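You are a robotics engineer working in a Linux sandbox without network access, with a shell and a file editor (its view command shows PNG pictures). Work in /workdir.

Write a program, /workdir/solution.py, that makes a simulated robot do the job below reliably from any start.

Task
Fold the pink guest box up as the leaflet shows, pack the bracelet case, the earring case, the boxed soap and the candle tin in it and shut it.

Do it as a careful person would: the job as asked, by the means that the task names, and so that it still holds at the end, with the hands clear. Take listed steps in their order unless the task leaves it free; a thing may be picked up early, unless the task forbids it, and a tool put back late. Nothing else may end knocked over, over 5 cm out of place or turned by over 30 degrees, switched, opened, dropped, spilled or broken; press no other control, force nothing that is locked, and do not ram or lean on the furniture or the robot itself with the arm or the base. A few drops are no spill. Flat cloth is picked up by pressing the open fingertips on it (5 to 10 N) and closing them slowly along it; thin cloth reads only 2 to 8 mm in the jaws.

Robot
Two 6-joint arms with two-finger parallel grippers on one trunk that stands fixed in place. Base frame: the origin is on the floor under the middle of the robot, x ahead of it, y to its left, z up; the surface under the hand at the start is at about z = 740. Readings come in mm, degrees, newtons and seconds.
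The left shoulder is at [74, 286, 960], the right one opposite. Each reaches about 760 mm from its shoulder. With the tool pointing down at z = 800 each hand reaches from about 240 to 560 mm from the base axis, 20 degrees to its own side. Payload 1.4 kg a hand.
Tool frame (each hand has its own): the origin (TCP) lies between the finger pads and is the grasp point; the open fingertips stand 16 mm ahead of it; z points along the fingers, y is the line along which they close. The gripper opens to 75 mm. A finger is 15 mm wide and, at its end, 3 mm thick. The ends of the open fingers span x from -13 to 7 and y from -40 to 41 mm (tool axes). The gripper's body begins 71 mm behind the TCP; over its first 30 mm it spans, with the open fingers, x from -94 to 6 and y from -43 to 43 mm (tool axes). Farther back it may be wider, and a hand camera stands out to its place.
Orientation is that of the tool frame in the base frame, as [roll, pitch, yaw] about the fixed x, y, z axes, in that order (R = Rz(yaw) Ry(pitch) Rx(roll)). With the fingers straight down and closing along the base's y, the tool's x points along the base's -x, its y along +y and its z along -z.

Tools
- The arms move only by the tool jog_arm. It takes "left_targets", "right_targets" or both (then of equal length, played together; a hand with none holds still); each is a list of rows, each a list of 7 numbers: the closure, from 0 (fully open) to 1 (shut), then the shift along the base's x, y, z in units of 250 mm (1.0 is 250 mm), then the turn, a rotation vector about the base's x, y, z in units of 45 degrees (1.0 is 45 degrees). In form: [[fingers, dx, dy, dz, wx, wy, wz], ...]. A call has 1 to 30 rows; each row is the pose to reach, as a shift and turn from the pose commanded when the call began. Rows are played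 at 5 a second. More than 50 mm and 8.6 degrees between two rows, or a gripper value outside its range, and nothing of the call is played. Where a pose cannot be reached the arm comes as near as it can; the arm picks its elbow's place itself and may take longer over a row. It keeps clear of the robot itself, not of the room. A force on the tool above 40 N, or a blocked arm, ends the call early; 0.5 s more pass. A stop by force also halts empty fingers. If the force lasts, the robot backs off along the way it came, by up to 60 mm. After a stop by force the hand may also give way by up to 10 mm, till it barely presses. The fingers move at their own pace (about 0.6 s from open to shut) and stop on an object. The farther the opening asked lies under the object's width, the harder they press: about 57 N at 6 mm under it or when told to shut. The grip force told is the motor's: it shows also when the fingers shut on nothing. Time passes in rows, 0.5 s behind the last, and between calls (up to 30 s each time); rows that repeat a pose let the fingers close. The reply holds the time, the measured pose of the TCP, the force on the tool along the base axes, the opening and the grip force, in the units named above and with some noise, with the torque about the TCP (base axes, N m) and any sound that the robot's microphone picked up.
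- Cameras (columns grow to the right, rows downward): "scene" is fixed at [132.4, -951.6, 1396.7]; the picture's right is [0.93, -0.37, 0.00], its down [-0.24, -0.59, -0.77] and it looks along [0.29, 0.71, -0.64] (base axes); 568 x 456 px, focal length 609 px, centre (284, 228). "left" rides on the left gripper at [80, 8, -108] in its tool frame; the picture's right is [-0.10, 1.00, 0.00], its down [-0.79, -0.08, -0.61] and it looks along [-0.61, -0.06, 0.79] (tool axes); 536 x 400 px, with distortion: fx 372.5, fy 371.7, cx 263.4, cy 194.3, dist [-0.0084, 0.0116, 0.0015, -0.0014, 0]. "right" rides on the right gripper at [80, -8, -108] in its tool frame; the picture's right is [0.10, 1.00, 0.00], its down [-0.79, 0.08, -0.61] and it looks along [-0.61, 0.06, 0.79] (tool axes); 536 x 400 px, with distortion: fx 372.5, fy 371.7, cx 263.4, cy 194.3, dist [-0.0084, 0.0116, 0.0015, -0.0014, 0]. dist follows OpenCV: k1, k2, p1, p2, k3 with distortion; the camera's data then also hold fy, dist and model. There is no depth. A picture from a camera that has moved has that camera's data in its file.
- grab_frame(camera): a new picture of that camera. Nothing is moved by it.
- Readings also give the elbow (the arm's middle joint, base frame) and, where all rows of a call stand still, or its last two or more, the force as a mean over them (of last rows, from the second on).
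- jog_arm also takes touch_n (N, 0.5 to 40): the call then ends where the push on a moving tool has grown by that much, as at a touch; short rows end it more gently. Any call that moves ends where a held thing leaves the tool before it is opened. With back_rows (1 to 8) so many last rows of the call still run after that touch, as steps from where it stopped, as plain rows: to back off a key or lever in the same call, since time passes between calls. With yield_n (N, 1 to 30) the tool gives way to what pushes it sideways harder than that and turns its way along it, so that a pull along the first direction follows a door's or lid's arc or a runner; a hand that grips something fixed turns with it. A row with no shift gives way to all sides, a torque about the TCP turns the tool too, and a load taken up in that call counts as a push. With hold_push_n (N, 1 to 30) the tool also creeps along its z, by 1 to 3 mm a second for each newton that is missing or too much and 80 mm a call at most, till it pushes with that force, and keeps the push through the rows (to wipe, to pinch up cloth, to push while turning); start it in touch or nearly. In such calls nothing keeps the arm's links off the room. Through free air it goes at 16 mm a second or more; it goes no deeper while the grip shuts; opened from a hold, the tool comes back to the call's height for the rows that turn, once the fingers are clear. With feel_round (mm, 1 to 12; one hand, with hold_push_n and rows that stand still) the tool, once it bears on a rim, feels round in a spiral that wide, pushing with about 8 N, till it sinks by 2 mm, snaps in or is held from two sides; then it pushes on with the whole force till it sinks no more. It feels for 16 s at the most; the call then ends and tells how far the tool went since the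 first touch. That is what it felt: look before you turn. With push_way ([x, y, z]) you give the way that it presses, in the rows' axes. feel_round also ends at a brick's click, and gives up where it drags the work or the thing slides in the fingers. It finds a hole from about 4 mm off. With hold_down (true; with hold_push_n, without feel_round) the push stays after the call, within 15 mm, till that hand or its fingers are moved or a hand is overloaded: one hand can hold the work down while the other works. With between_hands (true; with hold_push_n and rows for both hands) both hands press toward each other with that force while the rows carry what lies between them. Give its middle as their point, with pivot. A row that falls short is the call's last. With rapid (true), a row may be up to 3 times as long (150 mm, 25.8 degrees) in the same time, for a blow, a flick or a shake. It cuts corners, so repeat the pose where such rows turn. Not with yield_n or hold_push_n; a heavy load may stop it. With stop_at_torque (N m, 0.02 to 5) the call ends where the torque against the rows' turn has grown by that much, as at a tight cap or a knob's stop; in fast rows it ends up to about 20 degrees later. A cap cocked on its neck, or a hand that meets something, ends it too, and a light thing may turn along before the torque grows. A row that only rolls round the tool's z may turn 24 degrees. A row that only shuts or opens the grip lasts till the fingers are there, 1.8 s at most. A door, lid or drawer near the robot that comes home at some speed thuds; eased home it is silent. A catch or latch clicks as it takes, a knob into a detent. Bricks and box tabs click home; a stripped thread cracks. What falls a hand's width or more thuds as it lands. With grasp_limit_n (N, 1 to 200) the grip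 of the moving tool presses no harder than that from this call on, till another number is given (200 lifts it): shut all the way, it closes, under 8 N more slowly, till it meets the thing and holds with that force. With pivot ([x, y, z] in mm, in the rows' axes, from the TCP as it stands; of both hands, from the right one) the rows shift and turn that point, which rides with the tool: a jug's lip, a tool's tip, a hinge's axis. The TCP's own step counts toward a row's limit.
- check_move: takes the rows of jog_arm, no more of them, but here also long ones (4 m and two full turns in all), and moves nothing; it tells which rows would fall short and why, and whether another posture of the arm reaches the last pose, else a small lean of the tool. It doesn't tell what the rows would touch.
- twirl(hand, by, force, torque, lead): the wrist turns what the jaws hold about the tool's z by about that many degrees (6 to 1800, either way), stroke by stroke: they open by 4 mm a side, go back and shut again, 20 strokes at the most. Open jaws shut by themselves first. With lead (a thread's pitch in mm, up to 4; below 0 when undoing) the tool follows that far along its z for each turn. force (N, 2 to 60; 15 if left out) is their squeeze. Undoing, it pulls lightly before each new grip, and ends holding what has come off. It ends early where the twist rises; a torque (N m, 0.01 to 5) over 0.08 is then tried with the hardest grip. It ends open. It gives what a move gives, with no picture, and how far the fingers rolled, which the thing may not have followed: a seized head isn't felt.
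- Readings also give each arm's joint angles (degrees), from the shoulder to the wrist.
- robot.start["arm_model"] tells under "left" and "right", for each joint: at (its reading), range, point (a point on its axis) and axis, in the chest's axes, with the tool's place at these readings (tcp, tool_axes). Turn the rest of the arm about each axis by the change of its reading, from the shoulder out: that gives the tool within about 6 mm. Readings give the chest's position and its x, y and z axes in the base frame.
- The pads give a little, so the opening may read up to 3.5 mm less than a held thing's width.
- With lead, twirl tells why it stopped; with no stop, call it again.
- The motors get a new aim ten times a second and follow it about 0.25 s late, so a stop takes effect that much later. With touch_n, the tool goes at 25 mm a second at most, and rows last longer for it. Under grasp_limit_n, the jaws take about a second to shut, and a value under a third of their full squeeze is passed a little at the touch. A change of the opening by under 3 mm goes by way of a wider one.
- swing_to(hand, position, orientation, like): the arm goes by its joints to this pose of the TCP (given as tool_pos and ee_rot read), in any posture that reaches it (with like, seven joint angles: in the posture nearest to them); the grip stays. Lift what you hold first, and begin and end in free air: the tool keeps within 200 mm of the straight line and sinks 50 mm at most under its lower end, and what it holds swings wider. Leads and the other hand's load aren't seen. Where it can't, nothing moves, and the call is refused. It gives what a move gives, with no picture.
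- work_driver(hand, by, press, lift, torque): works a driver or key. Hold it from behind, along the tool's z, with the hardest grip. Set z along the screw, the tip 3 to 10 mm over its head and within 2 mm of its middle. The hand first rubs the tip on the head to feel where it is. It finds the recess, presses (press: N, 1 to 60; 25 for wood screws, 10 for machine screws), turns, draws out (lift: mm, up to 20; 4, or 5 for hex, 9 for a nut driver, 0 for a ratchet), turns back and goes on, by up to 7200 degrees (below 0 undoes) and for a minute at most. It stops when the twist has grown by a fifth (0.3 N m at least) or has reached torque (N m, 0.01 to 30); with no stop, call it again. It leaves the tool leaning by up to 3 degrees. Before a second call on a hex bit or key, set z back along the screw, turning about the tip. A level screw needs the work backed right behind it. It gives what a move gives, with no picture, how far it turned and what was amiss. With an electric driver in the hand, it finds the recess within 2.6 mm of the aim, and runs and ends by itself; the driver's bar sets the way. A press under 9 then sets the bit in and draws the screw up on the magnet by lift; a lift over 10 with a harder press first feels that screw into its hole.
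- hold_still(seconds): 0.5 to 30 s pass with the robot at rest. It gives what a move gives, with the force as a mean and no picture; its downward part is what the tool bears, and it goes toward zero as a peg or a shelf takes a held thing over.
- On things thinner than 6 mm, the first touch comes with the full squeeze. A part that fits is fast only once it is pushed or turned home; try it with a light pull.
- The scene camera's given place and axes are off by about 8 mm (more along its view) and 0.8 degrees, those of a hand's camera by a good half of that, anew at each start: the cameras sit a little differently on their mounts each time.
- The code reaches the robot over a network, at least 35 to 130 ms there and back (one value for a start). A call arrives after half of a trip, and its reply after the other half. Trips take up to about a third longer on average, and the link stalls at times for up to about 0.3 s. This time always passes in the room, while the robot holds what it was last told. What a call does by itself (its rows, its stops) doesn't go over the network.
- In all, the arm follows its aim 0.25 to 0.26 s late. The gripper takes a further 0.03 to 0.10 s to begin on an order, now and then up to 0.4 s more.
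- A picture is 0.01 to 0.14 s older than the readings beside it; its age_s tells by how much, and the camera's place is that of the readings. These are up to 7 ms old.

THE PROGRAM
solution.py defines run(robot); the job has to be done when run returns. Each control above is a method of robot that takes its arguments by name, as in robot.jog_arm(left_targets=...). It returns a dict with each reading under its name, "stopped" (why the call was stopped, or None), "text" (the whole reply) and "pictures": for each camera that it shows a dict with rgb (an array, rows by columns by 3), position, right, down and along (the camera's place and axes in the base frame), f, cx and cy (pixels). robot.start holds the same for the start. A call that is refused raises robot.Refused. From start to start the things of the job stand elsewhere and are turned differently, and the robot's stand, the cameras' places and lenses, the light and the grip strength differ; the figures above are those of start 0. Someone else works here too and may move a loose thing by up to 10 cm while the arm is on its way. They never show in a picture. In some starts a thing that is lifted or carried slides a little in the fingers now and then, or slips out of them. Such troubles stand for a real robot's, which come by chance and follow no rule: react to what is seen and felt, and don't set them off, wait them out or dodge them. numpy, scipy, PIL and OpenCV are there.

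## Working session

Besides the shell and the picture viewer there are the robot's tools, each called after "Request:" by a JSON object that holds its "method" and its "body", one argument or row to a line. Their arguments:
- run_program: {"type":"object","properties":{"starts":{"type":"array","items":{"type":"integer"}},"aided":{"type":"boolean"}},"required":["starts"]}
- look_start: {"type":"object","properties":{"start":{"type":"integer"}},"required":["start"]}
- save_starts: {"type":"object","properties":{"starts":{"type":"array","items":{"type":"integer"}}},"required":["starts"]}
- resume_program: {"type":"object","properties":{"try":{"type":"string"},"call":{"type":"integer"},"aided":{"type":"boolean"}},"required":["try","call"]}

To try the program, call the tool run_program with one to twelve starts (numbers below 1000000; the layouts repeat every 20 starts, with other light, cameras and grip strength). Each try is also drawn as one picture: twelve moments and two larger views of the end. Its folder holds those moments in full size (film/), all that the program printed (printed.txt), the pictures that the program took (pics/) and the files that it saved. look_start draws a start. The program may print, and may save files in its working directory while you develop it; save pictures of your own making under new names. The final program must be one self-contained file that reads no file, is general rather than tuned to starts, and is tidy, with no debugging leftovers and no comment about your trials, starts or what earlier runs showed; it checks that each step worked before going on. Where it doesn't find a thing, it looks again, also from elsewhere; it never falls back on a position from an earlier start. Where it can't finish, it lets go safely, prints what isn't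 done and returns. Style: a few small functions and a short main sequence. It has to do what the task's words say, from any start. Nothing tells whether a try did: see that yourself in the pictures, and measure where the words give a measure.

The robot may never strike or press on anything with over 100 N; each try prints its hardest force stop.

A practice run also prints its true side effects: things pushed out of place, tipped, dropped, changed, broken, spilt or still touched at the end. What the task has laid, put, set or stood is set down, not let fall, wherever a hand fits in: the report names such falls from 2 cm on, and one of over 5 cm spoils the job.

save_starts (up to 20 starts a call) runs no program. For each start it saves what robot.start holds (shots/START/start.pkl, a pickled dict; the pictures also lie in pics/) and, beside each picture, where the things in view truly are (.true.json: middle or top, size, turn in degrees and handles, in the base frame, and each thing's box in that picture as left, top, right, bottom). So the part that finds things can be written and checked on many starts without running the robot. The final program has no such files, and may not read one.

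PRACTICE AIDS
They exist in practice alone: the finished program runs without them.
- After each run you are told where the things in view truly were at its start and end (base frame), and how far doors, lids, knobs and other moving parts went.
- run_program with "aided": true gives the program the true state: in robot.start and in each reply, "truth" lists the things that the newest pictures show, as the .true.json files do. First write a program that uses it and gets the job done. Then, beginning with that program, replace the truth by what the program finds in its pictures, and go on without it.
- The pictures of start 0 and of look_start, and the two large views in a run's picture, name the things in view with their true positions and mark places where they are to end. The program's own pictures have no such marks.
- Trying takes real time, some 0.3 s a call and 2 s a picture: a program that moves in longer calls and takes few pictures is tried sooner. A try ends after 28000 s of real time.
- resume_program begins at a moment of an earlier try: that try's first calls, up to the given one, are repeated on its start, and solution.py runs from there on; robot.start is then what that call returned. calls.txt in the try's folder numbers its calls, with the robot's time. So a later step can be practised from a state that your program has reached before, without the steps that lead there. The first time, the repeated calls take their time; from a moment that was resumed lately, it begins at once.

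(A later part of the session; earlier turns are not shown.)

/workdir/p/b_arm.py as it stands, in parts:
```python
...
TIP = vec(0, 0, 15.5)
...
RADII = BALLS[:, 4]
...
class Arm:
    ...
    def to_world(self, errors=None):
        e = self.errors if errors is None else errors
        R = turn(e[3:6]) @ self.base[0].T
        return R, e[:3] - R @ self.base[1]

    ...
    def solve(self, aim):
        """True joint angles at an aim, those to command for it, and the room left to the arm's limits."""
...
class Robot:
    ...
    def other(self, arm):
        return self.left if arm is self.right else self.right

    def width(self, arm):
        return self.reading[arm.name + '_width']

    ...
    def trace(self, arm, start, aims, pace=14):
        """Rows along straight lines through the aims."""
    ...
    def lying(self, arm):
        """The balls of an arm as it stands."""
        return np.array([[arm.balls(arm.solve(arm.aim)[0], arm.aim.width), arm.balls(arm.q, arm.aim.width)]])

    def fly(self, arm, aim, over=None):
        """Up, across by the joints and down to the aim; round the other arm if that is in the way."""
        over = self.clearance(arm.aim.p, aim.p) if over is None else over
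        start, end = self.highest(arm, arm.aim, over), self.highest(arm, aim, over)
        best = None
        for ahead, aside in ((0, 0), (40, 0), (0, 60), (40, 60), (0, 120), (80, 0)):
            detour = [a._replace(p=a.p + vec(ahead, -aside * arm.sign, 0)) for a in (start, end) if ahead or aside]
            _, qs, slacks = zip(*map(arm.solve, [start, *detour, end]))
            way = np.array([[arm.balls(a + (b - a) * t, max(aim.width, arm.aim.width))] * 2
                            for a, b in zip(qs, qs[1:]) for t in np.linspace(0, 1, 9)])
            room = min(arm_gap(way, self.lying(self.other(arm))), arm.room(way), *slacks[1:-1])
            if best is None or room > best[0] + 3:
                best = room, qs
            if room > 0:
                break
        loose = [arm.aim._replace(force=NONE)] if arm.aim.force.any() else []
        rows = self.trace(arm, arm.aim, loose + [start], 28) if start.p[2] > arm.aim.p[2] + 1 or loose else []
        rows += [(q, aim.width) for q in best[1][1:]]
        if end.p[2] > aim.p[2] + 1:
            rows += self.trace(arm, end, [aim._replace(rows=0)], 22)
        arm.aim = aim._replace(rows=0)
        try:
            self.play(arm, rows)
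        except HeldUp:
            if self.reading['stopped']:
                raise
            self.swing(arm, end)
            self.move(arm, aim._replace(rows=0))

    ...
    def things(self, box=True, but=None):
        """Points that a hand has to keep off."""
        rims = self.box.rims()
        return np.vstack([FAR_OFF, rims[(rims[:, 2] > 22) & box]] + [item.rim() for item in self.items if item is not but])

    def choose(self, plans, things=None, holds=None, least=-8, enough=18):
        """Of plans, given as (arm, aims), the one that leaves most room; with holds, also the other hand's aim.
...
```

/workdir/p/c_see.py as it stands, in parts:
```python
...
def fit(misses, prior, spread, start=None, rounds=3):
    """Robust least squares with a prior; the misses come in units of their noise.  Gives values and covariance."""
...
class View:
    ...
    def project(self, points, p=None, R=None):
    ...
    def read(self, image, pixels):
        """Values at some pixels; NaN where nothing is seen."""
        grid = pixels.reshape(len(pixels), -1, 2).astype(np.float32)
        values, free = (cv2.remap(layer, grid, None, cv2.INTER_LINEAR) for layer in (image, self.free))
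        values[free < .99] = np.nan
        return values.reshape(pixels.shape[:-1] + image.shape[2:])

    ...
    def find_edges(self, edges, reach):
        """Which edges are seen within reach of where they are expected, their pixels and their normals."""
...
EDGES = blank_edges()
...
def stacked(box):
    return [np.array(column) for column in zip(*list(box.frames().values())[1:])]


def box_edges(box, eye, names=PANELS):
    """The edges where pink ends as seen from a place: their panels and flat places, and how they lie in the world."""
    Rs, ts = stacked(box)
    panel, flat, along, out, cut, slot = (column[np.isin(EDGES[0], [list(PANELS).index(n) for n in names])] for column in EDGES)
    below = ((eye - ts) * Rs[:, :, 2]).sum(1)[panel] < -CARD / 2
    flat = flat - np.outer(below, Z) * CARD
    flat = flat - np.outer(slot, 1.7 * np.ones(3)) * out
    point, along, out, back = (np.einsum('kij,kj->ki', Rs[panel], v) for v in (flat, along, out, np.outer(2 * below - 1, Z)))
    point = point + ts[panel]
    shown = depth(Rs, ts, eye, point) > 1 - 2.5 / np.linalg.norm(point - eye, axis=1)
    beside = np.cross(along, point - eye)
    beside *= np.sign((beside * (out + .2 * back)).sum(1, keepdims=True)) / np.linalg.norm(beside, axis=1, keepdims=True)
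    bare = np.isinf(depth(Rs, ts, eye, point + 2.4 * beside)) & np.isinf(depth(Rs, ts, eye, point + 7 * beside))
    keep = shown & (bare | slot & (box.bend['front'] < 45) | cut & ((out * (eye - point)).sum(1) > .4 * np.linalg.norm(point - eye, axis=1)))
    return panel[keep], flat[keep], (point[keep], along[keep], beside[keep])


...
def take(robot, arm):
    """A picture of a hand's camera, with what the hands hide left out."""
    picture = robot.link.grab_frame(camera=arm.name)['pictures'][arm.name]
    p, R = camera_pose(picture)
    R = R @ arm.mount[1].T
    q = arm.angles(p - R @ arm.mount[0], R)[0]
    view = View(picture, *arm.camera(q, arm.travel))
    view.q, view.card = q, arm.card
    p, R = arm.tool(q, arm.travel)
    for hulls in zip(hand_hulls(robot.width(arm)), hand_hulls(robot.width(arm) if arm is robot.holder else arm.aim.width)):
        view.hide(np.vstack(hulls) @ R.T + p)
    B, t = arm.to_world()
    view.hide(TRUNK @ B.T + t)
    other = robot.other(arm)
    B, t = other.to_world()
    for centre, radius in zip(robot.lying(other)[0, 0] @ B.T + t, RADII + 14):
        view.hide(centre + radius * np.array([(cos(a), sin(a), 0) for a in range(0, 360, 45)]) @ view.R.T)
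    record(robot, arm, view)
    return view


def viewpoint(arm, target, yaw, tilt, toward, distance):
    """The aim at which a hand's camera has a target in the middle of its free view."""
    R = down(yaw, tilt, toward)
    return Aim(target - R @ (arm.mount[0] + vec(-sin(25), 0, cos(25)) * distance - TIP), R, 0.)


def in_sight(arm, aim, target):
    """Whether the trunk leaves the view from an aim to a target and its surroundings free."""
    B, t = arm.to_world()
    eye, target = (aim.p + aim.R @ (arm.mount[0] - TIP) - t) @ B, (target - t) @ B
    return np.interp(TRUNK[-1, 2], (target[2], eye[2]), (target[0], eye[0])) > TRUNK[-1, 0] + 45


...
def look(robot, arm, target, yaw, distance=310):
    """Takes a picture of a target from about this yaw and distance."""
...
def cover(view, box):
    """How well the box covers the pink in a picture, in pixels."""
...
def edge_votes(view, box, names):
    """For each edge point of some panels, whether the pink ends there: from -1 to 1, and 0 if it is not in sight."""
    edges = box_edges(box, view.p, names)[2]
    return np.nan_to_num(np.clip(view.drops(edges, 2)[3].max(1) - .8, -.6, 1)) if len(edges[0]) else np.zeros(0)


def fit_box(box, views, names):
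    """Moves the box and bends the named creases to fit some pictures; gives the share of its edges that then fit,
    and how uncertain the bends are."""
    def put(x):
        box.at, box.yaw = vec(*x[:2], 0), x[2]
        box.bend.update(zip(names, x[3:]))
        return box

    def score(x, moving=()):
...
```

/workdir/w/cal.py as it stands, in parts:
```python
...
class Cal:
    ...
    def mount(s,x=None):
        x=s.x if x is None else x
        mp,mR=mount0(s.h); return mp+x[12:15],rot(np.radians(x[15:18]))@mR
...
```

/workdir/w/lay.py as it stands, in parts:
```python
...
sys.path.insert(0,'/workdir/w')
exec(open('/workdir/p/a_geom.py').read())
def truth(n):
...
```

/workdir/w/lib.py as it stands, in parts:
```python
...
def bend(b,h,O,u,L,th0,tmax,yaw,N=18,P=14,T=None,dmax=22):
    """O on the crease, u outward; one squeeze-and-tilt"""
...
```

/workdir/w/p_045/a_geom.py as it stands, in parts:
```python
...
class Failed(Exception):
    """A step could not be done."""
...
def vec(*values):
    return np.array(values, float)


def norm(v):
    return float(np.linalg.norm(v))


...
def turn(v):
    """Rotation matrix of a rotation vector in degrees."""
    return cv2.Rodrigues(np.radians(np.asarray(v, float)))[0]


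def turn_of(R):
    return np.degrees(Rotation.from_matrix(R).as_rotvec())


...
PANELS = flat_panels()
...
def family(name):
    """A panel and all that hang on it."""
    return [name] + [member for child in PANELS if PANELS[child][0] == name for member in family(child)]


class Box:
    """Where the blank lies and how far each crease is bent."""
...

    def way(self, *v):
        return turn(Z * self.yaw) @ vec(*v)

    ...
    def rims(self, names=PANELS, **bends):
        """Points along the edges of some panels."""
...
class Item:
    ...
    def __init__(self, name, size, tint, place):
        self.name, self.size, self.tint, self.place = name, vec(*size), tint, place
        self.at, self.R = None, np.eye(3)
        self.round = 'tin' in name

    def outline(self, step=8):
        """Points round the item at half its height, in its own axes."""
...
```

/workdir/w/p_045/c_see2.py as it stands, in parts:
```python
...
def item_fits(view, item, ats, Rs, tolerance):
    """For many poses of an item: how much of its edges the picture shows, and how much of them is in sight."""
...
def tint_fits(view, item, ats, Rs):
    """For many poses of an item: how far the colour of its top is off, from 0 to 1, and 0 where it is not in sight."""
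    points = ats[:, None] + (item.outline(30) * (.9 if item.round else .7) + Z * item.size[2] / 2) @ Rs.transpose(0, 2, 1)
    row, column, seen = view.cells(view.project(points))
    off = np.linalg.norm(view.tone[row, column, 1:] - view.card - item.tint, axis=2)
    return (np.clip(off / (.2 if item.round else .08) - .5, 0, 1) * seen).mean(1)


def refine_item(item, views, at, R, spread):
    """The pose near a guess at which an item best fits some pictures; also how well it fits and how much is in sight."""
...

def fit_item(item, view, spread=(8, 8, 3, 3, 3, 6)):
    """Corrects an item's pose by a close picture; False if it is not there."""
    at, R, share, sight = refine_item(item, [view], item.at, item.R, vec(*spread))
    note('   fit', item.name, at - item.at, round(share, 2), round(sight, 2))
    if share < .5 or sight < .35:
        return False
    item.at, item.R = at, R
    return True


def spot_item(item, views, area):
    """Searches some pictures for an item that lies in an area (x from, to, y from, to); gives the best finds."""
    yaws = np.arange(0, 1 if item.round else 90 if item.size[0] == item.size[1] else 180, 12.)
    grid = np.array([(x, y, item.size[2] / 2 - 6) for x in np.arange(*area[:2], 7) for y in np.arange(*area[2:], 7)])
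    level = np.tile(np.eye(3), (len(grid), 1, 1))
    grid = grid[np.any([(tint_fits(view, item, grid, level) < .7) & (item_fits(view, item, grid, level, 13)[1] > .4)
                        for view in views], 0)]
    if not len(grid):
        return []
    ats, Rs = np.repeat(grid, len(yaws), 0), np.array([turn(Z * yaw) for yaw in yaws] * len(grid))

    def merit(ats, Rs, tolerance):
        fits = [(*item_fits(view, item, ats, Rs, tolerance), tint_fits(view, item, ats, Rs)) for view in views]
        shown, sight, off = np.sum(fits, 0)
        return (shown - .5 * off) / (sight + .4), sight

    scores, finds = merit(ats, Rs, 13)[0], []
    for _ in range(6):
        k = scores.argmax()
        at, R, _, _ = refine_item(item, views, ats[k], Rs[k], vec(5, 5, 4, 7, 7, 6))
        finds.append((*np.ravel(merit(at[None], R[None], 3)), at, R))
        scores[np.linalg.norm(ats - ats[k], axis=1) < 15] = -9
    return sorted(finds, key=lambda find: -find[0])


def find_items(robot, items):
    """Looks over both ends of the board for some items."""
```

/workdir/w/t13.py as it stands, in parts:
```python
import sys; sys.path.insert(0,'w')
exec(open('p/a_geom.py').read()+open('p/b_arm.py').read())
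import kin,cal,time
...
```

View /workdir/w/a.png

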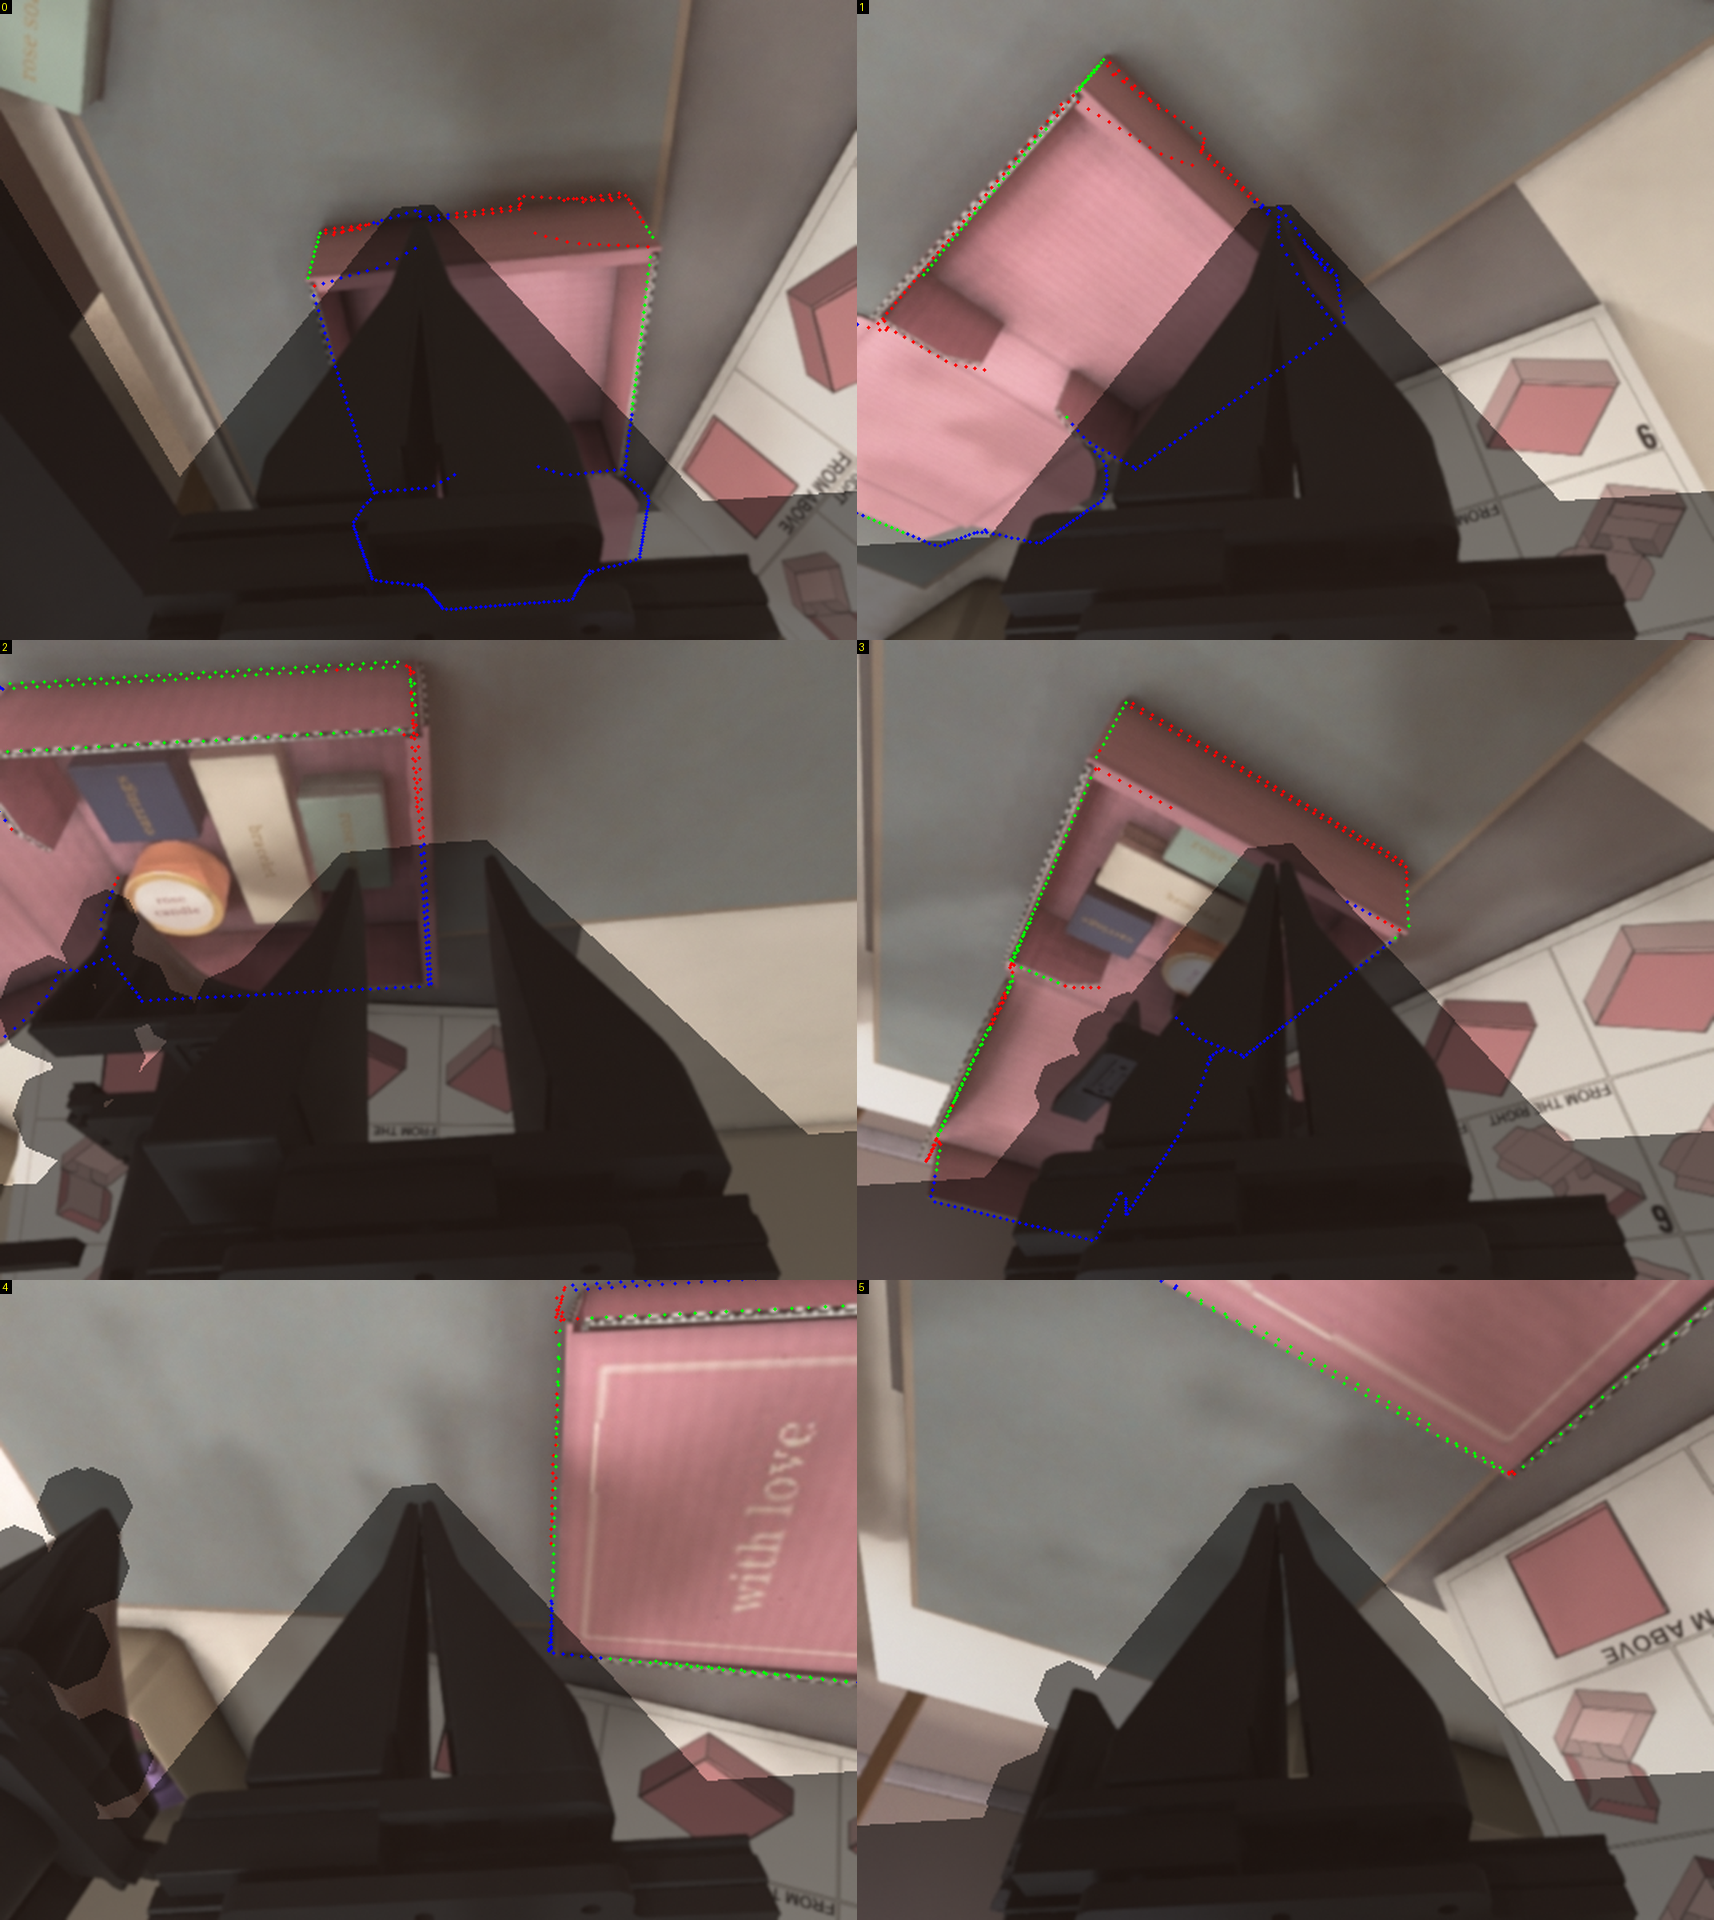

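```bash
cd /workdir; python3 - <<'E'
def sub(f,*pairs):
    s=open(f).read()
    for a,b in pairs:
        assert s.count(a)==1,(f,s.count(a),a)
        s=s.replace(a,b)
    open(f,'w').write(s)
sub('p/a_geom.py',
('''    def way(self, *v):''','''    def state(self, names):
        return vec(*self.at[:2], self.yaw, *(self.bend[name] for name in names))

    def varied(self, state, names):
        """The box at another place and yaw, and with other bends of the named creases."""
        box = Box()
        box.at, box.yaw, box.bend = vec(*state[:2], 0), state[2], {**self.bend, **dict(zip(names, state[3:]))}
        return box

    def way(self, *v):'''))
s=open('p/c_see.py').read()
i=s.index('def fit_box(')
s=s[:i]+'''def search_box(box, views, names):
    """The state of the box that roughly fits some pictures."""
    def score(x, moving=()):
        trial = box.varied(x, names)
        return sum(cover(view, trial) / 30 + (edge_votes(view, trial, moving).sum() if moving else 0) for view in views)

    guess = x = box.state(names)
    for step in (24, 8, 3):
        for _ in range(8):
            ways = [x] + [x + np.r_[way, np.zeros(len(names))] * step * sign for sign in (1, -1)
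                          for way in (X, Y, Z / 4, np.r_[box.way(-1, 0, 0)[:2], .25])]
            x = max(ways, key=score)
            if x is ways[0]:
                break
        for k, name in enumerate(names, 3):
            bends = np.arange(-70 if 'ear' in name else 0, 125, 2.5 if step < 5 else 5)
            x = max((np.r_[x[:k], bend, x[k + 1:]] for bend in bends),
                    key=lambda x: score(x, family(name) * (step < 5)) - abs(x[k] - guess[k]) / 15)
    return x


def fit_box(box, views, names):
    """Fits the box and the named creases to some pictures; gives it, and the share of its edges that then fit."""
    x, shifts = search_box(box, views, names), np.zeros(2 * len(views))
    for reach in (8, 5, 3, 3):
        sights = []
        for view in views:
            panel, flat, edges = box_edges(box.varied(x, names), view.p)
            found, pixels, normals = view.find_edges(edges, reach)
            sights.append((view, panel[found], flat[found], pixels, normals))

        def misses(x):
            frames = stacked(box.varied(x, names))
            return np.concatenate([((view.project(carried(frames, panel, flat)) + shift - pixels) * normals).sum(1) / .7
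                                   for (view, panel, flat, pixels, normals), shift
                                   in zip(sights, x[3 + len(names):].reshape(-1, 2))] + [[0]])

        x, _ = fit(misses, np.r_[x[:3 + len(names)], shifts], np.r_[8, 8, 3, [10] * len(names), shifts + .7])
    box = box.varied(x, names)
    votes = np.concatenate([edge_votes(view, box, PANELS) for view in views])
    return box, (votes > 0).sum() / ((votes != 0).sum() + 12)


def outlooks(robot, arm, names):
    """Aims from which a camera could judge the box and the named creases, and the information that each would give."""
    box, dice, found = robot.box, np.random.default_rng(2), []
    middle, balls = box.rims(names or ['floor']).mean(0), robot.in_world(robot.other(arm))
    nudged = [stacked(box.varied(box.state(names) + step, names)) for step in np.diag([1, 1, .4] + [1.5] * len(names))]
    for _ in range(400):
        target = (3 * middle + box.at) / 4 + dice.uniform(-80, 80, 3) * (1, 1, 0)
        aim = viewpoint(arm, target, *dice.uniform((-100, 0, 0, 250), (100, 35, 360, 350)))
        if len(found) < 70 and aim.p[2] > 75 and in_sight(arm, aim, target) and arm.solve(aim)[2] > 12:
            eye = aim.p + aim.R @ (arm.mount[0] - TIP)
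            panel, flat, (points, _, beside) = box_edges(box, eye)
            x, y, z = ((points - eye) @ aim.R @ arm.mount[1]).T
            free = (abs(x) < .68 * z) & (y > -.49 * z) & (y < np.minimum(1.2 * abs(x) - .25 * z, .28 * z))
            rays = (points - eye) / np.linalg.norm(points - eye, axis=1, keepdims=True)
            free &= (((balls - eye) ** 2).sum(1) - (rays @ (balls - eye).T) ** 2 > (RADII + 14) ** 2).all(1)
            J = np.array([((carried(frames, panel, flat) - points) * beside).sum(1) * free * 100 / z for frames in nudged])
            found.append((aim, J @ J.T))
    return found


def see(robot, arm, *names):
    """Looks where the box is and how the named creases are bent; from more sides while the pictures fit badly."""
    views, known, choices = [], np.eye(3 + len(names)) / 30, outlooks(robot, arm, names)
    while len(views) < 4 and choices:
        def doubt(choice):
            again = sum(norm(view.p - choice[0].p - choice[0].R @ (arm.mount[0] - TIP)) < 90 for view in views)
            return np.trace(np.linalg.inv(known + choice[1])) * (1 + again + norm(turn_of(choice[0].R @ arm.aim.R.T)) / 200)

        choices.sort(key=doubt)
        _, (aim,), _ = robot.choose([(arm, [aim]) for aim, _ in choices], robot.things(), enough=12)
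        known = known + next(told for choice, told in choices if choice is aim)
        robot.fly(arm, aim)
        TAG[0] = f'see {len(views)} ' + ','.join(names)
        views.append(take(robot, arm))
        if len(views) > 1:
            box, share = fit_box(robot.box, views, names)
            seen(robot, box, names, share, known)
            if share > .75 - .1 * len(views):
                robot.box.__dict__ = box.__dict__
                return
    raise Failed('the box does not look as expected')
'''
open('p/c_see.py','w').write(s)
sub('p/c_see.py',
('''def box_edges(box, eye, names=PANELS):''','''def carried(frames, panel, flat):
    """Where some points of the flat panels have come to."""
    return np.einsum('kij,kj->ki', frames[0][panel], flat) + frames[1][panel]


def box_edges(box, eye, names=PANELS):'''),
('''    panel, flat, along, out, cut, slot = (column[np.isin(EDGES[0], [list(PANELS).index(n) for n in names])] for column in EDGES)
''','''    rolled = box.bend['ridge'] > 80
    wanted = np.array([name in names and not (rolled and ('front ear' in name or name == 'inner')) for name in PANELS])
    panel, flat, along, out, cut, slot = (column[wanted[EDGES[0]] & ~(EDGES[5] & rolled)] for column in EDGES)
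'''),
("slot & (box.bend['front'] < 45) |","slot |"),
('''    other = robot.other(arm)
    B, t = other.to_world()
    for centre, radius in zip(robot.lying(other)[0, 0] @ B.T + t, RADII + 14):''','''    for centre, radius in zip(robot.in_world(robot.other(arm)), RADII + 14):'''))
sub('p/b_arm.py',
('''    def fly(self''','''    def in_world(self, arm):
        """The balls of an arm in the world."""
        B, t = arm.to_world()
        return self.lying(arm)[0, 0] @ B.T + t

    def fly(self'''))

s=open('p/c_see2.py').read()
i=s.index('def fit_item(')
s=s[:i]+'''def fit_item(item, view, spread=(8, 8, 3, 3, 3, 6)):
    """Corrects an item's pose by a close picture; False if it is not there."""
    at, R, share, sight = refine_item(item, [view], item.at, item.R, vec(*spread))
    spotted(item, at, R, 'fit', share, sight)
    if share < .47 or sight < .35:
        return False
    item.at, item.R = at, R
    return True


def merits(item, views, ats, Rs, tolerance):
    """For many poses of an item: how well its edges and its colour agree with some pictures."""
    shown, sight, off = np.sum([(*item_fits(view, item, ats, Rs, tolerance), tint_fits(view, item, ats, Rs)) for view in views], 0)
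    return (shown - .5 * off) / (sight + .4)


def spot_item(item, views, low, high, level):
    """Searches some pictures for an item that lies at about a level between two corners; gives (merit, item, pose)."""
    grid = np.array([(x, y, level + item.size[2] / 2) for x, y in product(*(np.arange(a, b, 8) for a, b in zip(low, high)))])
    upright = np.tile(np.eye(3), (len(grid), 1, 1))
    grid = grid[np.any([(tint_fits(view, item, grid, upright) < .7) & (item_fits(view, item, grid, upright, 13)[1] > .4)
                        for view in views], 0)]
    if not len(grid):
        return []
    Rs = np.array([turn(Z * yaw) for yaw in range(0, item.period, 12)])
    scores, finds = np.array([merits(item, views, grid, np.tile(R, (len(grid), 1, 1)), 13) for R in Rs]), []
    while len(finds) < 5 and scores.max() > .25:
        way, place = np.unravel_index(scores.argmax(), scores.shape)
        at, R, _, _ = refine_item(item, views, grid[place], Rs[way], vec(5, 5, 4, 7, 7, 6))
        finds.append((merits(item, views, at[None], R[None], 3)[0], item, at, R))
        scores[:, np.linalg.norm(grid - grid[place], axis=1) < 15] = 0
    return finds


def confirm(robot, finds):
    """Looks closely, from two sides, at the likeliest places of the items that are still missing."""
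    for merit, item, at, R in sorted(finds, key=lambda find: -find[0]):
        if item.at is None and merit > .3 and np.linalg.norm(robot.things(False) - at, axis=1).min() > 20:
            arm, TAG[0] = robot.nearer(at), 'close ' + item.name
            views = [look(robot, arm, at, yaw * arm.sign, 240) for yaw in (30, -35)]
            at, R, _, _ = refine_item(item, views, at, R, vec(6, 6, 5, 7, 7, 6))
            spotted(item, at, R, 'confirm', merit, merits(item, views, at[None], R[None], 3)[0])
            if merits(item, views, at[None], R[None], 3)[0] > .4:
                item.at, item.R = at, R


def find_items(robot):
    """Looks over the ends of the board for the items that are missing, again from other sides if need be."""
    for yaws in ((0, 0, 0, 55), (50, -40, 50, -40)):
        missing, finds = [item for item in robot.items if item.at is None], []
        for arm, y in ((robot.left, 330), (robot.right, -450)) * bool(missing):
            TAG[0] = 'survey'
            views = [look(robot, arm, vec(x, y, 0), yaw * arm.sign, 340) for x, yaw in zip((-110, 10, 130, 40), yaws)]
            finds += [find for item in missing for find in spot_item(item, views, (-260, y - 230), (300, y + 270), -6)]
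        confirm(robot, finds)
    for item in robot.items:
        if item.at is None:
            raise Failed(f'the {item.name} was not found')


def find_again(robot, item, near):
    """Looks for an item round the place where it was lost, and then everywhere."""
    arm, item.at, TAG[0] = robot.nearer(near), None, 'again ' + item.name
    views = [look(robot, arm, vec(near[0] + x, near[1], 0), yaw * arm.sign, 340) for x, yaw in ((-50, 0), (50, 0), (0, 55))]
    for level in (-4, 14):
        if item.at is None:
            confirm(robot, spot_item(item, views, near[:2] - 150, near[:2] + 150, level))
    find_items(robot)
'''
open('p/c_see2.py','w').write(s)
sub('p/a_geom.py',("        self.round = 'tin' in name\n","        self.round = 'tin' in name\n        self.period = 1 if self.round else 90 if size[0] == size[1] else 180  # it looks the same when turned by this\n"))
sub('p/b_arm.py',('''    def width(self, arm):''','''    def nearer(self, place):
        """The arm on whose side a place lies."""
        return self.left if place[1] > self.box.at[1] - 30 else self.right

    def width(self, arm):'''))
E
```

```text
(no output)
```

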